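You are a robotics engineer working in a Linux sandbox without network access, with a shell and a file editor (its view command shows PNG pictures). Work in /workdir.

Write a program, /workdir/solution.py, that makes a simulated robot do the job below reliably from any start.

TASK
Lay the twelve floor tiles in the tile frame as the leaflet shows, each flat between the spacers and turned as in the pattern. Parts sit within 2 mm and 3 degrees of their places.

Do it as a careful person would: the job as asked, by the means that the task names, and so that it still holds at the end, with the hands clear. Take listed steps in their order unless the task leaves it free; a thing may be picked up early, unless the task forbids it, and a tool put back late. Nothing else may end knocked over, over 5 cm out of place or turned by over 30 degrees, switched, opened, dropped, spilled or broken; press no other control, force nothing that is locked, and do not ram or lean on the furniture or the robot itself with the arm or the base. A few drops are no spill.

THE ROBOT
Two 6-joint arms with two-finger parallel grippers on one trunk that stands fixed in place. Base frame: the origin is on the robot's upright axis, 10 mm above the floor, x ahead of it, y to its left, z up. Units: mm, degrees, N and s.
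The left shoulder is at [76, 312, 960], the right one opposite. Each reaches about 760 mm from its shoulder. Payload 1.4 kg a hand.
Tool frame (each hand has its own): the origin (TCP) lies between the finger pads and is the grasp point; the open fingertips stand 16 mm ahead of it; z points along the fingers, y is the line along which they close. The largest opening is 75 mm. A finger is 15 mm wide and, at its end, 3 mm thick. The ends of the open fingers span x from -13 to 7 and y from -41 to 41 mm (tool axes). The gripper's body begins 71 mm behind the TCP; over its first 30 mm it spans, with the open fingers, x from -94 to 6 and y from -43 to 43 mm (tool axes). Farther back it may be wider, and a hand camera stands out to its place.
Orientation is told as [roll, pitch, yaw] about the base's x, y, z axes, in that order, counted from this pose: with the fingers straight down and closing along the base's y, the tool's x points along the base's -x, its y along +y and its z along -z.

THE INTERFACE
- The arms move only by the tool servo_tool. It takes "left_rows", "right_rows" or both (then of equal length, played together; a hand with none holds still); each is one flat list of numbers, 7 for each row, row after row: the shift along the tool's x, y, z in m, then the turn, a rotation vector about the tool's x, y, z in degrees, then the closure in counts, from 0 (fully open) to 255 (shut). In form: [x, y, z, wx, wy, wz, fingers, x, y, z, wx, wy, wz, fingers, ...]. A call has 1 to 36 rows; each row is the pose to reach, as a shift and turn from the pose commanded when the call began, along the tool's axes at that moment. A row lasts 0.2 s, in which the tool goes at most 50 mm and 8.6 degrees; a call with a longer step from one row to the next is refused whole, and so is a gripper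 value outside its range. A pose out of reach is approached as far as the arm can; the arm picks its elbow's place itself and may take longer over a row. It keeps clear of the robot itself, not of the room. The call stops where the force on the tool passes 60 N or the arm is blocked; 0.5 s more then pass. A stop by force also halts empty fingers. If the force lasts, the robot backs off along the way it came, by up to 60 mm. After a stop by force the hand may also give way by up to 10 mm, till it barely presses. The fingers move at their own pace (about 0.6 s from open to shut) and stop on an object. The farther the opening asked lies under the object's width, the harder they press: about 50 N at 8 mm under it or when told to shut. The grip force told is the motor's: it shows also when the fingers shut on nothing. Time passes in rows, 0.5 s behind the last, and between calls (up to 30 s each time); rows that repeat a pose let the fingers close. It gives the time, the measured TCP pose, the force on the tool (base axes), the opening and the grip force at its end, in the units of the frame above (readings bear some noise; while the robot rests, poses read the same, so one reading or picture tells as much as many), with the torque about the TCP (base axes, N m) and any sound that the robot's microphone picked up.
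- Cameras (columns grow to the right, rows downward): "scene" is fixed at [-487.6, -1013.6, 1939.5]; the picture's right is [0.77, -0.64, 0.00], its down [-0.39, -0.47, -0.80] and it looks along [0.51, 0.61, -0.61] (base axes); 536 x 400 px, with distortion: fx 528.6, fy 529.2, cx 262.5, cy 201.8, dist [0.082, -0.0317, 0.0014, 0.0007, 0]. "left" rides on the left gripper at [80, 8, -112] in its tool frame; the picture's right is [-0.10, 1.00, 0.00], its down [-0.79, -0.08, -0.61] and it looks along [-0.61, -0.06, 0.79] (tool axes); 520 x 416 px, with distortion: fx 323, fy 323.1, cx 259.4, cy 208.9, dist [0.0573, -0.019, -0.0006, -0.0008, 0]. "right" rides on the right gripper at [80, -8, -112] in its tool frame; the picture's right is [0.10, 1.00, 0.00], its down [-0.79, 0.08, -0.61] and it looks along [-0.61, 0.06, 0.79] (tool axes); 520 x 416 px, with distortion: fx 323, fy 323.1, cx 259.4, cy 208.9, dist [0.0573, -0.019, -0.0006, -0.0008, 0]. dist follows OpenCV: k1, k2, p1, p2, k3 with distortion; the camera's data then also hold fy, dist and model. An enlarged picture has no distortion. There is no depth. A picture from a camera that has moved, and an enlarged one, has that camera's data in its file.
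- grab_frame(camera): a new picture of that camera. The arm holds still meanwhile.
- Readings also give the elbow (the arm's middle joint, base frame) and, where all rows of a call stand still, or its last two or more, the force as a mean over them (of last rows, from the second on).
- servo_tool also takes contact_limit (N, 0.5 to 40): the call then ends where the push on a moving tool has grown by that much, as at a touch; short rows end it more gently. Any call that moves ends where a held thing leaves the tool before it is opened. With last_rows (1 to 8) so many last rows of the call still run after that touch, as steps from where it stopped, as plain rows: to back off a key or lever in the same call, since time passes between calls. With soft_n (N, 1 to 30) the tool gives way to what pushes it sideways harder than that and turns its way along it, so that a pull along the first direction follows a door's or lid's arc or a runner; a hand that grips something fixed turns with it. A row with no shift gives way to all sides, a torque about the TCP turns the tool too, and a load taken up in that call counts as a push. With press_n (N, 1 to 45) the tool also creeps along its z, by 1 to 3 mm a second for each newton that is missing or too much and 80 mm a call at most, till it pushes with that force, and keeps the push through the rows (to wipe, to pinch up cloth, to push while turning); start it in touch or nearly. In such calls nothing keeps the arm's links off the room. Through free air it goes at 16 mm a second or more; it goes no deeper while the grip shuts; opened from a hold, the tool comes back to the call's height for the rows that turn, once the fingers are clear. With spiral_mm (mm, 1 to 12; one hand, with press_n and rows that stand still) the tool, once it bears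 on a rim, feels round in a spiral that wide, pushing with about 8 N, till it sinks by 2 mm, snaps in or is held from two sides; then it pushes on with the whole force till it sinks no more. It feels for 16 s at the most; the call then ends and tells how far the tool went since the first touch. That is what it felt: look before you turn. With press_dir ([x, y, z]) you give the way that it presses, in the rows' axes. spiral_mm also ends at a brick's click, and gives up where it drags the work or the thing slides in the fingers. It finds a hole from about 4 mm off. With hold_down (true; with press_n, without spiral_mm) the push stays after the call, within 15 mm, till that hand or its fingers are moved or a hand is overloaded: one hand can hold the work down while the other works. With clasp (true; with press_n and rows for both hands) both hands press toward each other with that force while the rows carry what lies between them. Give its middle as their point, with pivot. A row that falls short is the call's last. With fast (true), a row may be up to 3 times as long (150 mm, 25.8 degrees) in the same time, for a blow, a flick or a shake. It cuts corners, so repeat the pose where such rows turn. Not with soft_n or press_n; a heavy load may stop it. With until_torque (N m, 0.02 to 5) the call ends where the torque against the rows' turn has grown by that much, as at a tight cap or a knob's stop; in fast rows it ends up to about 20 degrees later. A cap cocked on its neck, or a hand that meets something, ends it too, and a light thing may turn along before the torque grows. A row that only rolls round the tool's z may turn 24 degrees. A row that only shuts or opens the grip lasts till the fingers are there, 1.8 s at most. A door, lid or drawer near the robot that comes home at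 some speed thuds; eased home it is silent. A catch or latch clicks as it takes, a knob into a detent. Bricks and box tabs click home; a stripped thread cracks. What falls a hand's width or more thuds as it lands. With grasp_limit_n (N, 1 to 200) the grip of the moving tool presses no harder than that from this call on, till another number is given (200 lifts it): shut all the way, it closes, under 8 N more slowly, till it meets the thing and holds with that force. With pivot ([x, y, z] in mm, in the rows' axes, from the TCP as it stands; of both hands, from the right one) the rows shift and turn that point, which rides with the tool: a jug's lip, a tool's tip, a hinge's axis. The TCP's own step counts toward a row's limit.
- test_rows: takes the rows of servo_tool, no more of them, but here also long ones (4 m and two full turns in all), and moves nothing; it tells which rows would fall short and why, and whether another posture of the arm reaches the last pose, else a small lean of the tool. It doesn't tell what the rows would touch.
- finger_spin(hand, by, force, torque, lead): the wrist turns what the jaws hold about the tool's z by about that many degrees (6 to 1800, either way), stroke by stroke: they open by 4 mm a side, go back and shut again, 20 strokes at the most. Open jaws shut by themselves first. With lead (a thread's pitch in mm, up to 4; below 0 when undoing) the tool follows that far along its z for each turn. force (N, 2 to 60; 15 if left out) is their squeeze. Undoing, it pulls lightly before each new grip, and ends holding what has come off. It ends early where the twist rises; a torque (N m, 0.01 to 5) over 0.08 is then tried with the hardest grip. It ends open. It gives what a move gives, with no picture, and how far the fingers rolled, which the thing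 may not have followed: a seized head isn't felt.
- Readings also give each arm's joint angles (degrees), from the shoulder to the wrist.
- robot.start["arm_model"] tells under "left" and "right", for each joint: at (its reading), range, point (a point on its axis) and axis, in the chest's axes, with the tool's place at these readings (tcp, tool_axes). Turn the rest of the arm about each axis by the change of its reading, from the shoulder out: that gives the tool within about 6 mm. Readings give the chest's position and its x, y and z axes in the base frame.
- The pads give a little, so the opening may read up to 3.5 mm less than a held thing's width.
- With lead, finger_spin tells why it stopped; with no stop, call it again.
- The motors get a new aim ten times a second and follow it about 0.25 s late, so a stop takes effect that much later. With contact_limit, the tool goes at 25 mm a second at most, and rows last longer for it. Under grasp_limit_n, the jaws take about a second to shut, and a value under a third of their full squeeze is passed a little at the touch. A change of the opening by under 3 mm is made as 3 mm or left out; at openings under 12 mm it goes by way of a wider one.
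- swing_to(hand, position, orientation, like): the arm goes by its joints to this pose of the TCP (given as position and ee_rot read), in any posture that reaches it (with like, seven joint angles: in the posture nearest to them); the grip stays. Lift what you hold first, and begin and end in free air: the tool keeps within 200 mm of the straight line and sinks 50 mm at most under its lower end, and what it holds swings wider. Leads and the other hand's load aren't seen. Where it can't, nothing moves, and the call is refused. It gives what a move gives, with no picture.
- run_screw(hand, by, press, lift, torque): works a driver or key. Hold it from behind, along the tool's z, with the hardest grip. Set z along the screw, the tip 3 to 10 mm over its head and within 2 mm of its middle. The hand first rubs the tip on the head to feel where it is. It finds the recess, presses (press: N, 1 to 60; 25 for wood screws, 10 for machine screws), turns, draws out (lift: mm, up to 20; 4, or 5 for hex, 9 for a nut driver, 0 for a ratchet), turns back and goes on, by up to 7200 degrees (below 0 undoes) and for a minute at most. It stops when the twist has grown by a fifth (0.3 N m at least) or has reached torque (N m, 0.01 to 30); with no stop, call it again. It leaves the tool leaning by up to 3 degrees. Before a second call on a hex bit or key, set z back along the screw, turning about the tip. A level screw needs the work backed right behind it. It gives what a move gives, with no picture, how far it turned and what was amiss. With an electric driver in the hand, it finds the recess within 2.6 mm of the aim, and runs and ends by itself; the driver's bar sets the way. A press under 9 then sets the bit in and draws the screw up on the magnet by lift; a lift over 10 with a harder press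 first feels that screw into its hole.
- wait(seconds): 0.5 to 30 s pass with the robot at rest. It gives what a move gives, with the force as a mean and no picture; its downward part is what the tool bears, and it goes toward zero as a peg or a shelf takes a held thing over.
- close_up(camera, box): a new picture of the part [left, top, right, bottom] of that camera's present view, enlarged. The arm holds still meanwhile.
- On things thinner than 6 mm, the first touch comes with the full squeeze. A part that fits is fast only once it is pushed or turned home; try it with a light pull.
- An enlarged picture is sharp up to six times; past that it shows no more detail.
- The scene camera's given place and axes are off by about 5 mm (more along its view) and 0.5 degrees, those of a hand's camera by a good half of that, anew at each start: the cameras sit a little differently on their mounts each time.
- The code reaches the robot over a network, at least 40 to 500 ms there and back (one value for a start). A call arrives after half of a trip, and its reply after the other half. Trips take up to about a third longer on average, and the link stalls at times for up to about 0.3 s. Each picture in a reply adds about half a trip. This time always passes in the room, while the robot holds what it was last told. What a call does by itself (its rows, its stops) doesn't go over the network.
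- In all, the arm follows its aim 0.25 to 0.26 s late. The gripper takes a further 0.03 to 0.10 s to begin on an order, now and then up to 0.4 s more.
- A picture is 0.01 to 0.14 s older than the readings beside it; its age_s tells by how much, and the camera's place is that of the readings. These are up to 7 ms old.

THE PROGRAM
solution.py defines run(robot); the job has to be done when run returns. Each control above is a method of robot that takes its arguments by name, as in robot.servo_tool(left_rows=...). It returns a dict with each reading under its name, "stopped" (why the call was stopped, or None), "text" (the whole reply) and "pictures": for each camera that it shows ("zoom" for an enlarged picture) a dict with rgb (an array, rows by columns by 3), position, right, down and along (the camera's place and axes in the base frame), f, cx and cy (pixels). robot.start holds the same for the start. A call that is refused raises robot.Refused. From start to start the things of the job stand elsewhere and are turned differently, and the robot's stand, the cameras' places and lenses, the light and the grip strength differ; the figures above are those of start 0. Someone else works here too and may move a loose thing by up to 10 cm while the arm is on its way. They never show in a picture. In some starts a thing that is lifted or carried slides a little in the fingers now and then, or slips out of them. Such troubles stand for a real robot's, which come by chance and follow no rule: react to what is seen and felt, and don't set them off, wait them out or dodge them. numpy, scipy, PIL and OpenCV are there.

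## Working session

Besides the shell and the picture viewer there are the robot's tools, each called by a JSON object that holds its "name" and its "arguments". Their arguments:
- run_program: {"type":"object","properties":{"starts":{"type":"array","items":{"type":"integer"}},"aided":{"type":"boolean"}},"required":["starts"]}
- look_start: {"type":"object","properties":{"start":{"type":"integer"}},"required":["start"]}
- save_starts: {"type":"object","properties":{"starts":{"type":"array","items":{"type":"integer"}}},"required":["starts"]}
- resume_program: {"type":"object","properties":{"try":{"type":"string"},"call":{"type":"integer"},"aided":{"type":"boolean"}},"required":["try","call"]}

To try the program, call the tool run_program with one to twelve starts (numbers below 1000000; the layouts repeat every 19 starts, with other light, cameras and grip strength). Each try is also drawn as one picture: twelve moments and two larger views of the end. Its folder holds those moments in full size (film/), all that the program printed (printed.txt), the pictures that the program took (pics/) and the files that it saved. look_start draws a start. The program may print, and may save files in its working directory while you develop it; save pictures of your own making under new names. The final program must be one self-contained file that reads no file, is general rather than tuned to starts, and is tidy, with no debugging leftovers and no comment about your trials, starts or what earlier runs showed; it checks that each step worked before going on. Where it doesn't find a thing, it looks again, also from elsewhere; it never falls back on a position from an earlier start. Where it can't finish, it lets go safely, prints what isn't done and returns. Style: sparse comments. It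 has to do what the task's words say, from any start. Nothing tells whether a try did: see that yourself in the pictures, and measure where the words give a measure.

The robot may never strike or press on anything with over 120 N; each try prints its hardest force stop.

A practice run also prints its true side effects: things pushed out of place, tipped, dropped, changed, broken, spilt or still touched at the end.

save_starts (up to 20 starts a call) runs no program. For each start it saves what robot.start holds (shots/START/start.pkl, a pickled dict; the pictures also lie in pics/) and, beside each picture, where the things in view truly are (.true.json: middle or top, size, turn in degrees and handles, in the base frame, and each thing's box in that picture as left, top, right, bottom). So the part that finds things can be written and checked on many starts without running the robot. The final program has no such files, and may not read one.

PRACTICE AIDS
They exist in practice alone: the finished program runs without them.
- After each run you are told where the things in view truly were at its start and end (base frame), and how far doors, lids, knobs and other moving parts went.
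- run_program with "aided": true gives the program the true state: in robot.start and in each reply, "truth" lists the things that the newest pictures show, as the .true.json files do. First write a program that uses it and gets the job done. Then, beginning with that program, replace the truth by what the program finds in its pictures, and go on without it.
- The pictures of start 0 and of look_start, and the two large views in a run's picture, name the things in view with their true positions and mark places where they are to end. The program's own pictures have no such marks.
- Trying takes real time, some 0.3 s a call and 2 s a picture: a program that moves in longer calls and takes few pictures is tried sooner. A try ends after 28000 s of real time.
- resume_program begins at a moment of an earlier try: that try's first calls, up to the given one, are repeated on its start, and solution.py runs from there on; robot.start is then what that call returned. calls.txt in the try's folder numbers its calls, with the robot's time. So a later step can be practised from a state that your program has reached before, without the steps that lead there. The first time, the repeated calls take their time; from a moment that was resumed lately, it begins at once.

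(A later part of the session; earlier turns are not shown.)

```bash
cd /workdir && cat src/c_shapes.py src/d_vision.py
```

```text
# ---------------------------------------------------------------- shapes
# A tile's origin is the middle of its top, with x toward the middle of the pattern.
# The frame's origin is the middle of the rim's top, with x along the long rows.

HALF, THICK, PITCH = 24.5, 16.0, 53.0
RIM_OUT, RIM_IN = (125.75, 99.2), (104.9, 78.42)
RIM_HEIGHT, BED, SPACER_TOP, SEATED_TOP = 21.0, -5.0, -1.0, 11.0
COLOURS = ("red", "blue", "yellow")
CHANNELS = ("white", "light", "green", "lit", "red", "blue", "yellow")
ALWAYS = (0, 0, 0, -1)


def line(a, b, toward, channel, n, shown=ALWAYS):
    """Edge points: place, tangent, the side where the channel is higher, the channel, and a
    plane beyond which the camera must be to see the edge."""
    a, b = np.array(a, float), np.array(b, float)
    return [np.r_[a + (b - a) * (k + 0.5) / n, (b - a) / norm(b - a), toward, CHANNELS.index(channel), shown]
            for k in range(n)]


def arc(centre, radius, first, last, outward, channel, n):
    rays = [rz(a) for a in np.linspace(first, last, n)]
    return [np.r_[(*centre, 0) + radius * r[:, 0], r[:, 1], outward * r[:, 0], CHANNELS.index(channel), ALWAYS]
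            for r in rays]


def is_mark(colour, x, y):
    if colour == "red":
        r = np.hypot(x - 24.83, y - 24.83)
        return (r < 12.14) | (r > 28.7) & (r < 38.81)
    if colour == "blue":
        return (abs(y) < (x - 6.72) * 0.776) | (x < -3.66) & (x > -13.84)
    return abs(y) < (x + 18.09) * 0.49


def tile_edges(colour, with_foot):
    if colour == "red":
        edges = (arc((24.83, 24.83), 12.14, 198, 252, -1, "white", 8)
                 + arc((24.83, 24.83), 28.7, 189, 261, 1, "white", 20)
                 + arc((24.83, 24.83), 38.81, 187, 263, -1, "white", 26))
    elif colour == "blue":
        edges = (line((-3.66, -23, 0), (-3.66, 23, 0), (-1, 0, 0), "white", 20)
                 + line((-13.84, -23, 0), (-13.84, 23, 0), (1, 0, 0), "white", 20))
        for s in (-1, 1):
            edges += line((22.72, s * 12.41, 0), (8.5, s * 1.38, 0), (1, -s, 0), "white", 12)
    else:
        edges = arc((24.1, 0), 8.55, 115, 245, -1, "light", 12)
        for s in (-1, 1):
            edges += line((21.94, s * 19.61, 0), (-15.11, s * 1.46, 0), (-0.5, s, 0), "lit", 22)
    for side in map(rz, (0, 90, 180, 270)):
        top = line(side @ (24.4, -22, 0), side @ (24.4, 22, 0), side @ (-1, 0, -1), colour, 18,
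                   (*-side[:, 0], -HALF))
        edges += [e for e in top if not any(is_mark(colour, *(e[:2] + d * e[3:5])) for d in (-2, 2))]
        ends = line(side @ (24.53, -24, 0), side @ (24.53, 24, 0), side @ (-1, 0, 0), "white", 32, (*side[:, 0], 32))
        if colour != "yellow":
            edges += [e for e in ends if all(is_mark(colour, *(e[:2] + d * e[3:5])) for d in (-1.5, 1.5))]
        if with_foot:
            edges += line(side @ (24.38, -22, -15.8), side @ (24.38, 22, -15.8), side @ (-1, 0, 1), colour, 14,
                          (*side[:, 0], HALF))
    return np.array(edges)


def frame_edges():
    rim, spacers = [], []
    for k, side in enumerate(map(rz, (0, 90, 180, 270))):
        for size, z, toward, channel, beyond in ((RIM_OUT, 0, -1, "yellow", -1), (RIM_OUT, -4.2, -1, "yellow", 1),
                                                 (RIM_IN, 0, 1, "yellow", 1), (RIM_IN, BED, -1, "white", -1)):
            x, y = size[k % 2], size[1 - k % 2] - 3
            rim += line(side @ (x, -y, z), side @ (x, y, z), side @ (toward, 0, 0), channel, 50,
                        (*beyond * side[:, 0], beyond * x))
        across, along = ((4, 3), (3, 4))[k % 2]
        for i, j in itertools.product(range(1, across), range(along)):
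            x, y = (i - across / 2) * PITCH + 1, (j - (along - 1) / 2) * PITCH
            spacers += line(side @ (x, y - 19, SPACER_TOP), side @ (x, y + 19, SPACER_TOP), side @ (-1, 0, -1),
                            "light", 9, (*-side[:, 0], -x))
    return np.array(rim), np.array(spacers)


def finger_edges(opening):
    edges = []
    for s, (a, b, toward, n) in itertools.product((-1, 1), FINGER_OUTLINE):
        a, b = ((x, s * (y + opening / 2), z) for x, y, z in (a, b))
        edges += line(a, b, np.multiply(toward, (1, s, 1)), "green", n)
    return np.array(edges)


def tile_template(colour, yaw, cell):
    reach = int(27 / cell) * 3 + 1
    u, v = np.mgrid[-reach:reach + 1, -reach:reach + 1] * cell / 3
    x, y = np.tensordot(rz(-yaw)[:2, :2], (u, v), 1)
    paint = np.where(np.maximum(abs(x), abs(y)) < HALF, ~is_mark(colour, x, y), 0.35)
    return cv2.resize(paint.astype(np.float32), (len(u) // 3,) * 2, interpolation=cv2.INTER_AREA)


def frame_template(yaw, cell):
    reach = int(180 / cell)
    x, y = abs(np.tensordot(rz(-yaw)[:2, :2], np.mgrid[-reach:reach + 1, -reach:reach + 1] * cell, 1))
    off = abs(np.maximum(x - RIM_IN[0], y - RIM_IN[1]) - 10.4)
    return np.select([off < 10, off < 12, off < 22], [1.0, 0, -1.0]).astype(np.float32)


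LOOSE_EDGES = {c: tile_edges(c, True) for c in COLOURS}
LAID_EDGES = {c: tile_edges(c, False) for c in COLOURS}
RIM_EDGES, SPACER_EDGES = frame_edges()
FINGER_OUTLINE = [((4.5, 0, 16), (-4, 0, 16), (0, -1, 0), 14),
                  ((-9, 0, 11.2), (-19, 0, -2.1), (0, -1, 0), 8),
                  ((7, 3.09, 14), (7, 5.57, 0), (0, 1, 0), 14),
                  ((6.97, 0.4, 16), (6.68, 1.4, 16), (1, 0, 1), 3)]


def outline(x, y, n):
    t = np.linspace(-1, 1, n)
    return np.array([p for a in t for s in (-1, 1) for p in ((a * x, s * y, 0), (s * x, a * y, 0))])


TILE_OUTLINE, RIM_OUTLINE = outline(HALF, HALF, 15), outline(*RIM_OUT, 40)


class Cell:
    """A place in the pattern: every tile turns its x side (a red one its x-y corner) inward."""

    def __init__(self, column, row):
        x, y = (column - 1.5) * PITCH, (row - 1) * PITCH
        at_end, outer = column in (0, 3), row != 1
        self.column, self.row = column, row
        self.colour = "red" if at_end and outer else "blue" if at_end or outer else "yellow"
        inward = np.arctan2(-np.sign(y), -np.sign(x) * (at_end or not outer)) / RAD
        self.pose = pose((x, y, SEATED_TOP), rz(inward - 45 * (self.colour == "red")))
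        self.laid = None
# ---------------------------------------------------------------- seeing

WIDE, TIPS = (0, 0, 520, 416), (130, 110, 390, 318)
RIGID = np.full(6, 1e-3)


def white_balance(picture):
    """Colour gains that turn the gripper's body, low in a wide picture, to its true grey."""
    grey = np.median(picture["rgb"][365:400, 170:350].reshape(-1, 3), axis=0) / (1, 1, 1.05) + 2
    return grey.mean() / grey


class View:
    """One undistorted picture from a hand camera, with the gripper masked out."""

    def __init__(self, picture, tool, camera, opening, gain):
        self.f, self.centre = picture["f"], np.array([picture["cx"], picture["cy"]])
        self.tool, self.pose = tool, tool @ camera
        self.rgb = np.asarray(picture["rgb"], np.float32) * gain.astype(np.float32)
        r, g, b = self.rgb.transpose(2, 0, 1)
        self.channels = np.array([self.rgb.min(2), self.rgb.mean(2), g, r, r - g, b - r, r - b])
        self.free = np.ones(r.shape, np.uint8)
        hulls = [itertools.product((-96, 9), (-80, 80), (-100, -54))]
        for s in (-1, 1):
            hulls += [[(x, s * (opening / 2 + y), z) for x, ys, z in part for y in ys] for part in (
                ((8, (-1, 4), 17), (-8, (-1, 4), 17), (11, (-1, 8), -4), (-29, (-1, 8), -4)),
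                ((11, (-1, 8), -4), (-29, (-1, 8), -4), (12, (-1, 30), -56), (-80, (-1, 30), -56)))]
        for hull in hulls:
            pixels = self.project(apply(tool, list(hull)))[0]
            cv2.fillConvexPoly(self.free, cv2.convexHull(np.round(pixels).astype(np.int32)), 0)
        self.free = cv2.erode(self.free, np.ones((3, 3)), borderValue=0)

    def project(self, points):
        local = (points - self.pose[:3, 3]) @ self.pose[:3, :3]
        return self.centre + self.f * local[..., :2] / np.maximum(local[..., 2:], 8), local

    def sample(self, image, pixels, **how):
        u, v = np.moveaxis(pixels.astype(np.float32), -1, 0)
        return cv2.remap(image, u, v, how.pop("way", cv2.INTER_LINEAR), **how)

    def shows(self, points, blockers=()):
        pixels, local = self.project(points)
        clear = (self.sample(self.free, pixels[None], way=cv2.INTER_NEAREST)[0] > 0) & (local[:, 2] > 30)
        box = np.array([[-HALF - 1, -HALF - 1, -THICK], [HALF + 1, HALF + 1, 0.7]])[:, None]
        for T in blockers:
            eye = apply(inv(T), self.pose[:3, 3])
            hits = (box - eye) / (apply(inv(T), points) - eye + 1e-9)
            enter, leave = hits.min(0).max(1), hits.max(0).min(1)
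            clear &= (enter > leave) | (enter > 1)
        return clear

    def find_edges(self, edges, T, reach, blockers=()):
        """Seeks each visible edge point across its edge; gives the points, the pixels found,
        the normals and how many points should show."""
        eye = apply(inv(T), self.pose[:3, 3])
        edges = edges[edges[:, 10:13] @ eye > edges[:, 13]]
        edges = edges[self.shows(apply(T, edges[:, :3]), blockers)]
        if not len(edges):
            return np.zeros((0, 3)), np.zeros((0, 2)), np.zeros((0, 2)), 0
        pixels, along, across = (self.project(apply(T, edges[:, :3] + 0.1 * d))[0]
                                 for d in (0, edges[:, 3:6], edges[:, 6:9]))
        along = (along - pixels) / norm(along - pixels, axis=1, keepdims=True)
        normal = along[:, ::-1] * (1, -1)
        normal *= np.sign(((across - pixels) * normal).sum(1, keepdims=True))
        steps = np.arange(-np.ceil(reach) - 3, np.ceil(reach) + 3.1, 0.5)
        profile = np.zeros((len(edges), len(steps)))
        for c, aside in itertools.product(np.unique(edges[:, 9]), (-1, 0, 1)):
            m = edges[:, 9] == c
            grid = (pixels + aside * along)[m, None] + steps[:, None] * normal[m, None]
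            profile[m] += self.sample(self.channels[int(c)], grid, borderMode=cv2.BORDER_REPLICATE) / 3
        slope = 2 * gaussian_filter1d(profile, 1.8, axis=1, order=1)
        peak = (slope >= np.roll(slope, 1, 1)) & (slope >= np.roll(slope, -1, 1))
        k = (slope * peak / (1 + (2 * steps / reach) ** 2))[:, 6:-6].argmax(1) + 6
        a, b, c = (slope[np.arange(len(k)), k + d] for d in (-1, 0, 1))
        shift = steps[k] + 0.25 * (a - c) / np.minimum(a - 2 * b + c, -1e-6)
        good = (b > 2.5) & (b >= a) & (b >= c)
        return edges[good, :3], (pixels + shift[:, None] * normal)[good], normal[good], len(edges)

    def plan(self, T, half, cell):
        """The picture as seen from straight above the xy plane of T, and where it is valid."""
        grid = np.mgrid[-half:half + 1, -half:half + 1, 0:1][..., 0].transpose(1, 2, 0) * cell
        pixels, local = self.project(apply(T, grid))
        valid = (self.sample(self.free, pixels, way=cv2.INTER_NEAREST) > 0) & (local[..., 2] > 30)
        valid &= local[..., 2] < 650
        return self.sample(cv2.GaussianBlur(self.rgb, (0, 0), 0.7), pixels), valid


class Part:
    """A shape that rides on a body, with some play; after a fit, it tells how well it matched."""

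    def __init__(self, edges, T=np.eye(4), play=RIGID, solid=False):
        self.edges, self.start, self.pose, self.play, self.solid = edges, T, T, np.array(play, float), solid
        self.matched = self.due = 0


def fit(view, T, doubt, parts, reaches, blockers=()):
    """Fits a body and its parts to the picture's edges; gives its pose and covariance (own axes)."""
    start, scale = T, view.f / max(norm(T[:3, 3] - view.pose[:3, 3]), 140)
    stiffness = np.concatenate([doubt] + [p.play for p in parts]) ** -2.0
    for reach in reaches:
        reach = max(2, reach * scale)
        found = [view.find_edges(p.edges, T @ p.pose, reach,
                                 [*blockers, *(T @ o.pose for o in parts if o.solid and o is not p)])
                 for p in parts]
        for _ in range(4):
            pairs = [(start, T)] + [(p.start, p.pose) for p in parts]
            H = np.diag(stiffness)
            pull = stiffness * np.concatenate([gap(inv(now) @ was, np.eye(4)) for was, now in pairs])
            for k, (part, (points, pixels, normal, due)) in enumerate(zip(parts, found)):
                at, local = view.project(apply(T @ part.pose, points))
                miss = ((pixels - at) * normal).sum(1)
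                slope = np.c_[normal, -(normal * local[:, :2]).sum(1) / local[:, 2]] * view.f / local[:, 2:]
                slope = slope @ view.pose[:3, :3].T @ T[:3, :3]
                own = slope @ part.pose[:3, :3]
                J = np.c_[slope, np.cross(apply(part.pose, points), slope) * RAD, own, np.cross(points, own) * RAD]
                weight = 2 / (1 + (miss / max(0.4, reach / 5)) ** 2)
                index = np.r_[0:6, 6 * k + 6:6 * k + 12]
                H[np.ix_(index, index)] += J.T * weight @ J
                pull[index] += J.T * weight @ miss
                part.matched, part.due = (1 / (1 + (miss / 0.8) ** 4)).sum(), due
            step = np.linalg.solve(H, pull).reshape(-1, 6)
            T = T @ moved(np.eye(4), step[0])
            for part, v in zip(parts, step[1:]):
                part.pose = part.pose @ moved(np.eye(4), v)
    return T, inv(H)[:6, :6]


class Tile:
    def __init__(self, colour, T, matched=0, share=0):
        self.colour, self.pose, self.matched, self.share = colour, T, matched, share
        self.sure = share > 0.72 and matched > 50


def fit_tile(view, colour, T, blockers=(), edges=LOOSE_EDGES):
    fits = []
    for reaches in ((0.9, 0.7, 0.7), (4, 3, 1.5, 0.7, 0.7), (7, 5, 4, 3, 1.5, 0.7, 0.7)):
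        part = Part(edges[colour])
        found, _ = fit(view, T, (6, 6, 10, 5, 5, 10), [part], reaches, blockers)
        fits.append(Tile(colour, found, part.matched, part.matched / max(part.due, 1)))
        if fits[-1].share > 0.92:
            break
    return max(fits, key=lambda tile: tile.share)


def paints(rgb):
    r, g, b = np.moveaxis(rgb / (rgb.max(-1, keepdims=True) + 8), -1, 0)
    hue = (g - b) / np.maximum(r - b, 0.05)
    warm = np.clip((r - b - 0.15) / 0.3, 0, 1)
    return {"red": warm * np.clip((0.55 - hue) / 0.2, 0, 1),
            "blue": np.clip((b - r - 0.12) / 0.25, 0, 1),
            "yellow": warm * np.clip((hue - 0.45) / 0.2, 0, 1) * np.clip((r - b - 0.15) / 0.4, 0, 1),
            "rim": np.clip((r - b - 0.2) / 0.35, 0, 1) * np.exp(-((hue - 0.42) / 0.3) ** 4)}


TEMPLATE_YAWS = np.arange(0, 360, 7.5)
TEMPLATES = {c: [tile_template(c, yaw, 2) for yaw in TEMPLATE_YAWS] for c in COLOURS}


def find_tiles(view, plane, radius, blockers=()):
    """Tiles whose tops lie about in the plane, within the radius of its origin."""
    half = int(radius / 2) + 14
    rgb, valid = view.plan(plane, half, 2)
    paint, guesses = paints(rgb), []
    for colour in COLOURS:
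        image = np.where(valid, paint[colour], 0.3).astype(np.float32)
        scores = np.array([cv2.matchTemplate(image, t, cv2.TM_CCOEFF_NORMED) for t in TEMPLATES[colour]])
        best = scores.max(0) * (cv2.blur(paint[colour] * valid, (21, 21))[13:-13, 13:-13] > 0.2)
        for i, j in zip(*np.nonzero((best > 0.4) & (best == cv2.dilate(best, np.ones((9, 9)))))):
            spot = pose(2.0 * np.array([i + 13 - half, j + 13 - half, 0]), rz(TEMPLATE_YAWS[scores[:, i, j].argmax()]))
            guesses.append((best[i, j], colour, plane @ spot))
    tiles = []
    for _, colour, T in sorted(guesses, key=lambda g: -g[0])[:30]:
        if all(norm(T[:3, 3] - t.pose[:3, 3]) > 30 for t in tiles):
            tile = fit_tile(view, colour, T, [*blockers, *(t.pose for t in tiles)])
            if tile.sure and abs((inv(plane) @ tile.pose)[2, 3]) < 25:
                tiles.append(tile)
    return tiles


def guess_frame(view, plane, radius):
    """The best match of the rim near the plane's origin: its score and pose."""
    half = int(radius / 4) + 45
    rgb, valid = view.plan(plane, half, 4)
    image = (np.where(valid, paints(rgb)["rim"] - 0.4, 0)).astype(np.float32)
    best = (0, plane)
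    for yaw in range(0, 180, 3):
        template = frame_template(yaw, 4)
        _, score, _, (j, i) = cv2.minMaxLoc(cv2.matchTemplate(image, template, cv2.TM_CCORR))
        score /= (template > 0).sum()
        if score > best[0]:
            best = (score, plane @ pose(4.0 * np.array([i + 45 - half, j + 45 - half, 0]), rz(yaw)))
    return best


def fit_camera(pictures, mount):
    """The camera's place on the gripper, from pictures of the fingertips at known openings."""
    views = [View(p, np.eye(4), mount, opening, np.ones(3)) for p, opening in pictures]
    edges = [finger_edges(opening) for _, opening in pictures]
    shifts = np.mgrid[-7:7.1:0.35, -7:7.1:0.35, -6:7:2].reshape(3, -1).T @ mount[:3, :3].T
    score = 0
    for view, e in zip(views, edges):
        view.free[:] = 1
        blurred = cv2.GaussianBlur(view.channels[CHANNELS.index("green")], (0, 0), 1)
        outer, inner = (view.sample(blurred, view.project(e[:, :3] + d * e[:, 6:9] + shifts[:, None])[0])
                        for d in (0.6, -0.6))
        score += np.tanh((outer - inner) / 15).sum(1)
    shift = shifts[score.argmax()]
    for reach in (5, 4, 3, 2, 2, 2):
        H, pull, matched = np.eye(3) / 25, -shift / 25, 0
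        for view, e in zip(views, edges):
            points, pixels, normal, _ = view.find_edges(e, pose(shift), reach)
            at, local = view.project(points + shift)
            miss = ((pixels - at) * normal).sum(1)
            J = np.c_[normal, -(normal * local[:, :2]).sum(1) / local[:, 2]] * view.f / local[:, 2:] @ mount[:3, :3].T
            weight = 1 / (1 + (miss / (reach / 4)) ** 2)
            H, pull, matched = H + J.T * weight @ J, pull + J.T * weight @ miss, matched + (abs(miss) < 1).sum()
        shift = shift + np.linalg.solve(H, pull)
    return pose(-shift) @ mount, matched / sum(map(len, edges))
```

```bash
cd /workdir && cat src/e_bench.py src/f_plan.py src/g_job.py
```

```text
# ---------------------------------------------------------------- what is known of the bench

ARM_DOUBT = np.array([0.8, 0.7, 1.2, 2, 2.5, 2.5, 8, 5, 6, 0.4, 0.7, 0.01])
LAID_PLAY = (0.7, 0.7, 0.1, 0.1, 0.1, 1)


class Bench:
    """The frame, the tiles, and each arm's errors, which are learnt from views of the frame."""

    def __init__(self, arms):
        self.arms = arms
        self.cells = [Cell(column, row) for row in range(3) for column in range(4)]
        self.loose, self.occupied = [], []
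        self.frame = None
        self.state = np.zeros(28)
        self.cov = np.diag(np.r_[ARM_DOUBT, ARM_DOUBT, np.full(4, 50)] ** 2)
        for arm in arms:
            self.update(lambda x: (self.tool(arm, x) - arm.reading)[:3, 3], np.full(3, 3.0))

    def tool(self, arm, state):
        x = state[12 * self.arms.index(arm):]
        return forward(arm.side, arm.q + x[:6]) @ moved(np.eye(4), x[6:12])

    def update(self, misfit, noise):
        """One Kalman step toward misfit(state) == 0."""
        error = misfit(self.state)
        H = np.array([misfit(self.state + d) - error for d in np.eye(28) * 0.01]).T * 100
        gain = self.cov @ H.T @ inv(H @ self.cov @ H.T + np.diag(noise ** 2))
        self.state, self.cov = self.state - gain @ error, self.cov - gain @ H @ self.cov
        for arm, x in zip(self.arms, self.state[:24].reshape(2, 12)):
            arm.offsets, arm.flange = x[:6], moved(np.eye(4), x[6:])

    def learn(self, arm, seen, afresh=False):
        """Takes in a sighting of the frame; afresh where it is new or has been moved."""
        def frame(x):
            return pose(x[24:27], rz(x[27]))

        if afresh:
            self.state[24:] = *seen[:3, 3], yaw_of(seen)
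            self.cov[24:], self.cov[:, 24:] = 0, 0
        self.cov[24:, 24:] += np.diag([50, 50, 50, 50] if afresh else [0.3, 0.3, 0, 0.1]) ** 2
        tool_in_frame = inv(seen) @ arm.tool
        self.update(lambda x: gap(frame(x) @ tool_in_frame, self.tool(arm, x)), np.repeat([1, 0.25], 3))
        self.frame = frame(self.state)

    def laid(self):
        return [c for c in self.cells if c.laid is not None]

    def fit_frame(self, view, T, blockers=(), rough=False):
        """The frame's pose as this view shows it and how many edge points tell so, or None."""
        rim, spacers = Part(RIM_EDGES), Part(SPACER_EDGES)
        tiles = [Part(LAID_EDGES[c.colour], c.laid, LAID_PLAY, solid=True) for c in self.laid()]
        if rough:
            T, _ = fit(view, T, (15, 15, 15, 4, 4, 5), [rim], (14, 12, 9, 6, 4),
                       [*blockers, *(T @ t.pose for t in tiles)])
        parts = [rim, spacers, *tiles]
        T, _ = fit(view, T, (5, 5, 5, 1, 1, 2), parts, (4, 3, 2, 1, 0.6, 0.6), blockers)
        matched = sum(p.matched for p in parts)
        if matched > 70 and matched > 0.6 * sum(p.due for p in parts):
            return T, rim.matched
        return None, 0

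    def sight_frame(self, arm, view, blockers=()):
        """Follows the frame from close by; gives its pose where the arm now reckons it."""
        for rough in (False, True):
            seen, _ = self.fit_frame(view, self.frame, blockers, rough)
            if seen is not None and tilt_of(seen) < 3:
                before = arm.tool
                self.learn(arm, seen, afresh=norm(gap(inv(seen) @ before, inv(self.frame) @ before)[:3]) > 6)
                return arm.tool @ inv(before) @ seen
        raise FrameLost("the frame is not where it was")

    def sight_tiles(self, view, plane, radius):
        """Brings the list of loose tiles up to date within the radius of the plane's origin."""
        found = find_tiles(view, plane, radius)
        laid = [self.frame @ c.laid for c in self.laid()]
        for tile in list(self.loose):
            others = [t.pose for t in self.loose if t is not tile]
            inside = abs((inv(plane) @ tile.pose)[:2, 3]).max() < radius - 25
            in_sight = inside and view.shows(apply(tile.pose, 1.3 * TILE_OUTLINE), others).mean() > 0.9
            if in_sight or any(apart(tile.pose, t.pose) < 36 for t in found):
                self.loose.remove(tile)
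        found = [t for t in found if all(apart(t.pose, T) > 22 or t.pose[2, 3] > T[2, 3] + 9 for T in laid)]
        self.loose += found
        return found

    def finger_room(self, tile, k):
        """The narrower of the two gaps that the fingers would stand in."""
        things = [apply(t.pose, TILE_OUTLINE) for t in self.loose if t is not tile]
        things += [apply(self.frame @ c.laid, TILE_OUTLINE) for c in self.laid()]
        x, y, z = apply(inv(tile.pose @ pose(rot=rz(90 * k))), np.vstack(things + [apply(self.frame, RIM_OUTLINE)])).T
        return (abs(y[(abs(x) < 19) & (z > -GRIP_DEPTH - 0.5)]) - HALF).min(initial=40)

    def neighbours(self, cell):
        """Directions, in the cell's own axes, in which laid tiles adjoin it."""
        steps = [(inv(cell.pose) @ c.pose)[:3, 3] for c in self.laid()]
        return np.array([s / PITCH for s in steps if 1 < norm(s) < PITCH + 1]).reshape(-1, 3)


class FrameLost(Setback):
    pass


def apart(A, B):
    return norm(A[:2, 3] - B[:2, 3])
# ---------------------------------------------------------------- planning

GRIP_DEPTH = 5.5
LEANS = (0, 8, 16, 22, 28, 33, 38)
FINGERTIPS = np.array([(x, y, 16) for x in (-5.5, 6.5) for y in (-HALF, HALF)])


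def grasp(k, lean):
    """The tool's pose on a tile: a shallow grip, so that the fingers need little room beside it."""
    rot = facing(90 * k, lean)
    p = -rot @ (min(3, lean / 5), 0, 16)
    p[2] = -GRIP_DEPTH - (FINGERTIPS @ rot.T)[:, 2].min()
    return pose(p, rot)


def effort(arm, T):
    """How awkward it is to work at this pose; infinite where it is out of reach."""
    margin = min(arm.margin(T), arm.margin(raised(T, 50)) + 2)
    if margin < 3:
        return np.inf
    overhang = apply(T, [(-94, y, -71) for y in (-50, 50)])[:, 0].max() - 640
    return 0.15 * max(0, 12 - margin) + 0.03 * max(0, overhang)


def holds(arms, T):
    """Every way to hold a tile at this pose, with its cost."""
    costs = {(arm, k, lean): effort(arm, T @ grasp(k, lean)) + lean / 25 + (lean / 30) ** 2
             for arm in arms for k in range(4) for lean in LEANS}
    return {hold: cost for hold, cost in costs.items() if cost < np.inf}


def plan(bench, cell, spot, failures):
    """The best tile for the cell, how to hold it, and where to set it down first if it must
    be turned or handed over. None where no tile can be brought there."""
    beside = bench.neighbours(cell)
    into = {hold: cost + 0.7 * abs(beside @ rz(90 * hold[1])[:, 1]).sum()
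            for hold, cost in holds(bench.arms, bench.frame @ cell.pose).items()}
    stages = [(T, holds(bench.arms, T)) for T in (pose(spot, rz(yaw)) for yaw in range(0, 360, 15))]
    options = []
    for tile in (t for t in bench.loose if t.colour == cell.colour):
        tight = [0.5 * max(0, 16 - room) + 3 * max(0, 8 - room) for room in (bench.finger_room(tile, k) for k in (0, 1))]
        failed = 4 * sum(apart(tile.pose, T) < 20 for T in failures)
        out = {hold: cost + tight[hold[1] % 2] + failed for hold, cost in holds(bench.arms, tile.pose).items()}
        options += [(out[hold] + into[hold], tile, hold, None) for hold in out if hold in into]
        for T, there in stages:
            onward = min((there[hold] + into[hold] for hold in into if hold in there), default=np.inf)
            options += [(out[hold] + there[hold] + onward + 6, tile, hold, T) for hold in out if hold in there]
    cost, *choice = min(options, key=lambda option: option[0], default=(np.inf,))
    return choice if cost < np.inf else None
# ---------------------------------------------------------------- the job

BENCH_GUESS = 760
FRAME_SEARCH = [(500, 100), (480, 240), (520, -40), (400, 100), (600, 100), (480, 380), (480, -180)]
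TILE_SEARCH = [(440, 330), (440, 520), (570, 520), (570, 330), (440, -180), (440, -380), (570, -380), (570, -180),
               (440, 80), (590, 80), (310, 80), (320, 400), (320, -250), (480, 680), (480, -540)]
PICK_LIMITS = np.array([1.2, 1.2, 0.7, 1.2, 1.2, 1.2])
HOVER_LIMITS = np.array([1.5, 1.5, 3, 1.5, 1.5, 1.5])
CELL_LIMITS = np.array([0.4, 0.4, 1.8, 1.2, 1.2, 0.5])
SPACER_HEIGHT = THICK - SEATED_TOP + SPACER_TOP
UNDERSIDE = pose((0, 0, -THICK))


class Job:
    def __init__(self, robot):
        self.arms = [Arm(robot, name) for name in SIDES]
        self.bench = Bench(self.arms)
        self.spot, self.held, self.failures = None, None, []

    # ---- getting about

    def rim_level(self):
        return BENCH_GUESS if self.bench.frame is None else self.bench.frame[2, 3]

    def lifted(self, T):
        return raised(T, max(0, self.rim_level() + 66 - T[2, 3]))

    def travel(self, arm, T):
        stations = [self.lifted(arm.tool), self.lifted(T), T]
        arm.go(*[B for A, B in zip([arm.tool] + stations, stations) if B is T or norm(gap(A, B)) > 2])

    def park(self, arm):
        if not arm.parked:
            self.travel(arm, pose((260, 470 * arm.side, 970), facing(0)))
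            arm.parked = True

    def visit(self, arm, T):
        for other in self.arms:
            if other is not arm:
                self.park(other)
        self.travel(arm, T)

    def look_at(self, point, distance=380, swing=0, arms=None):
        """Looks at a point with the first arm that can; gives the arm and the view, or Nones."""
        for arm in arms or sorted(self.arms, key=lambda a: -a.side * (point[1] + 20)):
            T = arm.viewpoint(np.array(point, float), distance, swing)
            if T is not None:
                self.visit(arm, T)
                return arm, arm.look()
        return None, None

    # ---- finding things

    def calibrate_camera(self, arm):
        best = 0
        for y, lean in ((200, -10), (330, -10), (120, 10)):
            self.visit(arm, pose((270, y * arm.side, 900), facing(0, lean)))
            pictures = []
            for opening in (22, 49, FULL_OPENING):
                arm.grip(opening)
                pictures.append((arm.snap(TIPS), arm.width))
            camera, share = fit_camera(pictures, arm.mount)
            if share > best:
                arm.camera, best = camera, share
            if share > 0.8:
                break

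    def catch_frame(self, arm, view, near, radius):
        """Seeks the whole frame in a view; gives its pose if sure, and else a guess or None."""
        score, guess = guess_frame(view, pose(near), radius)
        if score < 0.15:
            return None, None
        if self.bench.frame is not None and abs(wrap(yaw_of(guess) - yaw_of(self.bench.frame))) > 90:
            guess = guess @ pose(rot=rz(180))
        seen, on_rim = self.bench.fit_frame(view, guess, rough=True)
        return seen if on_rim > 220 and tilt_of(seen) < 8 else None, guess

    def find_frame(self):
        known = [] if self.bench.frame is None else [self.bench.frame[:2, 3]]
        for swing, place in itertools.product((0, 35), known + FRAME_SEARCH):
            point = (*place, self.rim_level())
            for _ in range(3):
                arm, view = self.look_at(point, swing=swing)
                seen, guess = self.catch_frame(arm, view, point, 240) if arm else (None, None)
                if seen is not None:
                    self.bench.learn(arm, seen, afresh=True)
                    return
                if guess is None:
                    break
                point = guess[:3, 3]
        raise Setback("the frame is nowhere to be seen")

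    def calibrate_arm(self, arm):
        for distance, swing in ((380, 0), (300, 50), (300, -50), (260, 0)):
            _, view = self.look_at(self.bench.frame[:3, 3], distance, swing, [arm])
            seen = view and self.catch_frame(arm, view, self.bench.frame[:3, 3], 48)[0]
            if seen is not None:
                self.bench.learn(arm, seen)

    def survey(self, swing=0):
        """Looks over the bench until every tile is accounted for."""
        for place in TILE_SEARCH:
            if len(self.bench.loose) + len(self.bench.laid()) >= 12:
                break
            self.look_around((*place, self.rim_level() + 7), 360, swing)

    def look_around(self, point, distance, swing=0):
        arm, view = self.look_at(point, distance, swing)
        if arm:
            self.bench.sight_tiles(view, pose(point), 230)

    def find_spot(self):
        """A bare patch of bench between the arms, for turning tiles and handing them over."""
        level = self.rim_level() - RIM_HEIGHT
        for swing, centre in itertools.product((0, 30), ((310, 0), (310, -70), (310, 70))):
            arm, view = self.look_at((*centre, level), 330, swing)
            if not arm:
                continue
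            rgb, valid = view.plan(pose((*centre, level)), 80, 2)
            image = np.log(cv2.medianBlur(np.clip(rgb, 1, 255).astype(np.uint8), 9) + 10.0)
            busy = (np.hypot(*np.gradient(image, axis=(0, 1))).max(2) > 0.035) | ~valid
            room = 2 * cv2.distanceTransform(np.pad(~busy, 1).astype(np.uint8), cv2.DIST_L2, 5)[1:-1, 1:-1]
            places = centre + 2 * (np.argwhere(room > 55) - 80)
            taken = np.vstack([apply(self.bench.frame, RIM_OUTLINE)]
                              + [apply(t.pose, 1.6 * TILE_OUTLINE) for t in self.bench.loose])[:, :2]
            for place in sorted(places, key=lambda p: norm(p - (310, 0))):
                if place[0] >= 250 and norm(taken - place, axis=1).min() > 70:
                    self.spot = np.array([*place, level + THICK])
                    return
        raise Setback("no bare patch of bench was found")

    def sight_held(self, arm, view):
        """Measures how the tile sits between the fingers."""
        expected = view.tool @ self.held.pose
        tile = fit_tile(view, self.held.colour, expected)
        if not tile.sure:
            tile = next((t for t in find_tiles(view, expected, 24) if t.colour == self.held.colour), tile)
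        if not (tile.sure and arm.holding):
            raise Setback("the tile is not seen in the fingers")
        self.held.pose = inv(view.tool) @ tile.pose
        return tile.pose

    # ---- handling a tile

    def pick(self, tile, hold):
        """Takes the tile up; False where it turns out to lie otherwise than planned."""
        arm, k, lean = hold
        self.visit(arm, raised(tile.pose @ grasp(k, lean), 38))
        found = self.bench.sight_tiles(arm.look(), pose(tile.pose[:3, 3]), 150)
        same = [t for t in found if t.colour == tile.colour and apart(t.pose, tile.pose) < 25
                and abs(wrap(yaw_of(t.pose) - yaw_of(tile.pose))) < 10]
        if not same:
            if tile in self.bench.loose:
                self.bench.loose.remove(tile)
            return False
        tile = same[0]
        spare = np.clip((self.bench.finger_room(tile, k) - 4) / 2, 2, 8)
        arm.grip(2 * (HALF + spare))
        above = raised(tile.pose @ grasp(k, lean), GRIP_DEPTH + 7)
        arm.go(above, pace=10)
        arm.settle(above, HOVER_LIMITS)
        arm.go(tile.pose @ grasp(k, lean), pace=4)
        for _ in range(4):
            arm.settle(tile.pose @ grasp(k, lean), PICK_LIMITS)
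            seen = fit_tile(arm.look(), tile.colour, tile.pose, [t.pose for t in self.bench.loose if t is not tile])
            if not seen.sure:
                raise Setback("the tile is not between the fingers")
            tile.pose = seen.pose
            if arm.misfit(tile.pose @ grasp(k, lean), PICK_LIMITS, np.eye(4))[0] < 1.5:
                break
        else:
            raise Setback("the fingers do not get round the tile")
        self.held = Tile(tile.colour, inv(arm.tool) @ tile.pose)
        self.bench.loose.remove(tile)
        arm.grip(0)
        if not arm.holding:
            raise Setback("the fingers shut on something else")
        arm.go(raised(arm.tool, 20), pace=6)
        return True

    def let_go(self, arm, opening):
        arm.grip(opening)
        self.held = None
        arm.sink(-8)
        arm.go(raised(arm.tool, 30), pace=10)

    def set_down(self, arm, T):
        """Lowers the tile till the bench bears it."""
        self.visit(arm, raised(T, 25) @ inv(self.held.pose))
        self.sight_held(arm, arm.look())
        tile, target = Tile(self.held.colour, T), T @ inv(self.held.pose)
        arm.go(raised(target, 8), pace=8)
        arm.settle(raised(target, 8), 2 * HOVER_LIMITS)
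        for depth in (8, 16):
            arm.go(raised(target, -depth), pace=3)
            if arm.tool[2, 3] > target[2, 3] - depth + 4:
                break
        else:
            raise Setback("the bench does not bear the tile")
        tile.pose = arm.tool @ self.held.pose
        self.let_go(arm, FULL_OPENING)
        self.bench.loose.append(tile)

    def sight_cell(self, arm, cell):
        view = arm.look()
        tile = self.sight_held(arm, view)
        return self.bench.sight_frame(arm, view, [tile]) @ cell.pose

    def lay(self, arm, cell):
        away = -2 * self.bench.neighbours(cell).sum(0)
        self.visit(arm, self.bench.frame @ cell.pose @ pose(away + (0, 0, 34)) @ inv(self.held.pose))
        for _ in range(4):
            seat = self.sight_cell(arm, cell)
            above, beside = (seat @ pose(away + (0, 0, height)) @ inv(self.held.pose) for height in (22, 10))
            arm.go(above, pace=8)
            arm.settle(above, HOVER_LIMITS)
            arm.go(beside, pace=4)
            if self.insert(arm, cell):
                self.let_go(arm, 2 * HALF + 3)
                return
            arm.sink(-8)
            arm.go(above, pace=6)
        raise Setback("the tile does not go into its cell")

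    def insert(self, arm, cell):
        for attempt in range(6):
            seat = self.sight_cell(arm, cell)
            target, point = seat @ pose((0, 0, SPACER_HEIGHT + 4.5 - THICK)), self.held.pose @ UNDERSIDE
            if arm.misfit(target, CELL_LIMITS, point, 5.2)[0] < 1.3 + 0.05 * attempt:
                break
            arm.settle(target, CELL_LIMITS, point, 5.2)
        else:
            return False
        for _ in range(3):
            height = (inv(seat) @ arm.tool @ self.held.pose)[2, 3]
            if height < 1.2:
                break
            arm.sink(height + 0.5)
        seat = self.sight_cell(arm, cell)
        return apply(inv(seat) @ arm.tool @ self.held.pose, TILE_OUTLINE)[:, 2].max() < SPACER_HEIGHT - 0.7

    def inspect(self, arm, cell, guess):
        """Where the tile lies against its place in the cell, or None."""
        view = arm.look()
        tile = fit_tile(view, cell.colour, self.bench.frame @ guess,
                        [self.bench.frame @ c.laid for c in self.bench.laid() if c is not cell], edges=LAID_EDGES)
        seat = self.bench.sight_frame(arm, view, [tile.pose]) @ cell.pose
        return inv(seat) @ arm.tool @ inv(view.tool) @ tile.pose if tile.sure else None

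    def fill(self, cell):
        """One step toward having the cell filled."""
        choice = plan(self.bench, cell, self.spot, self.failures)
        if choice is None:
            raise Setback("no tile")
        tile, hold, stage = choice
        arm = hold[0]
        if not self.pick(tile, hold):
            return
        if stage is not None:
            self.set_down(arm, stage)
            return
        self.lay(arm, cell)
        off = self.inspect(arm, cell, cell.pose)
        cell.laid = cell.pose @ off

    def work(self):
        for arm in self.arms:
            self.calibrate_camera(arm)
        self.find_frame()
        for arm in self.arms[::-1]:
            self.calibrate_arm(arm)
        self.survey()
        self.find_spot()
        for cell in self.order():
            while cell.laid is None:
                self.fill(cell)
        for arm in self.arms:
            self.park(arm)

    def order(self):
        """Row by row from the far one, and along each row toward the robot."""
        row_way, column_way = np.sign(self.bench.frame[0, [1, 0]] + 1e-9)
        return sorted(self.bench.cells, key=lambda c: (-row_way * c.row, -column_way * c.column))


def run(robot):
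    Job(robot).work()
```

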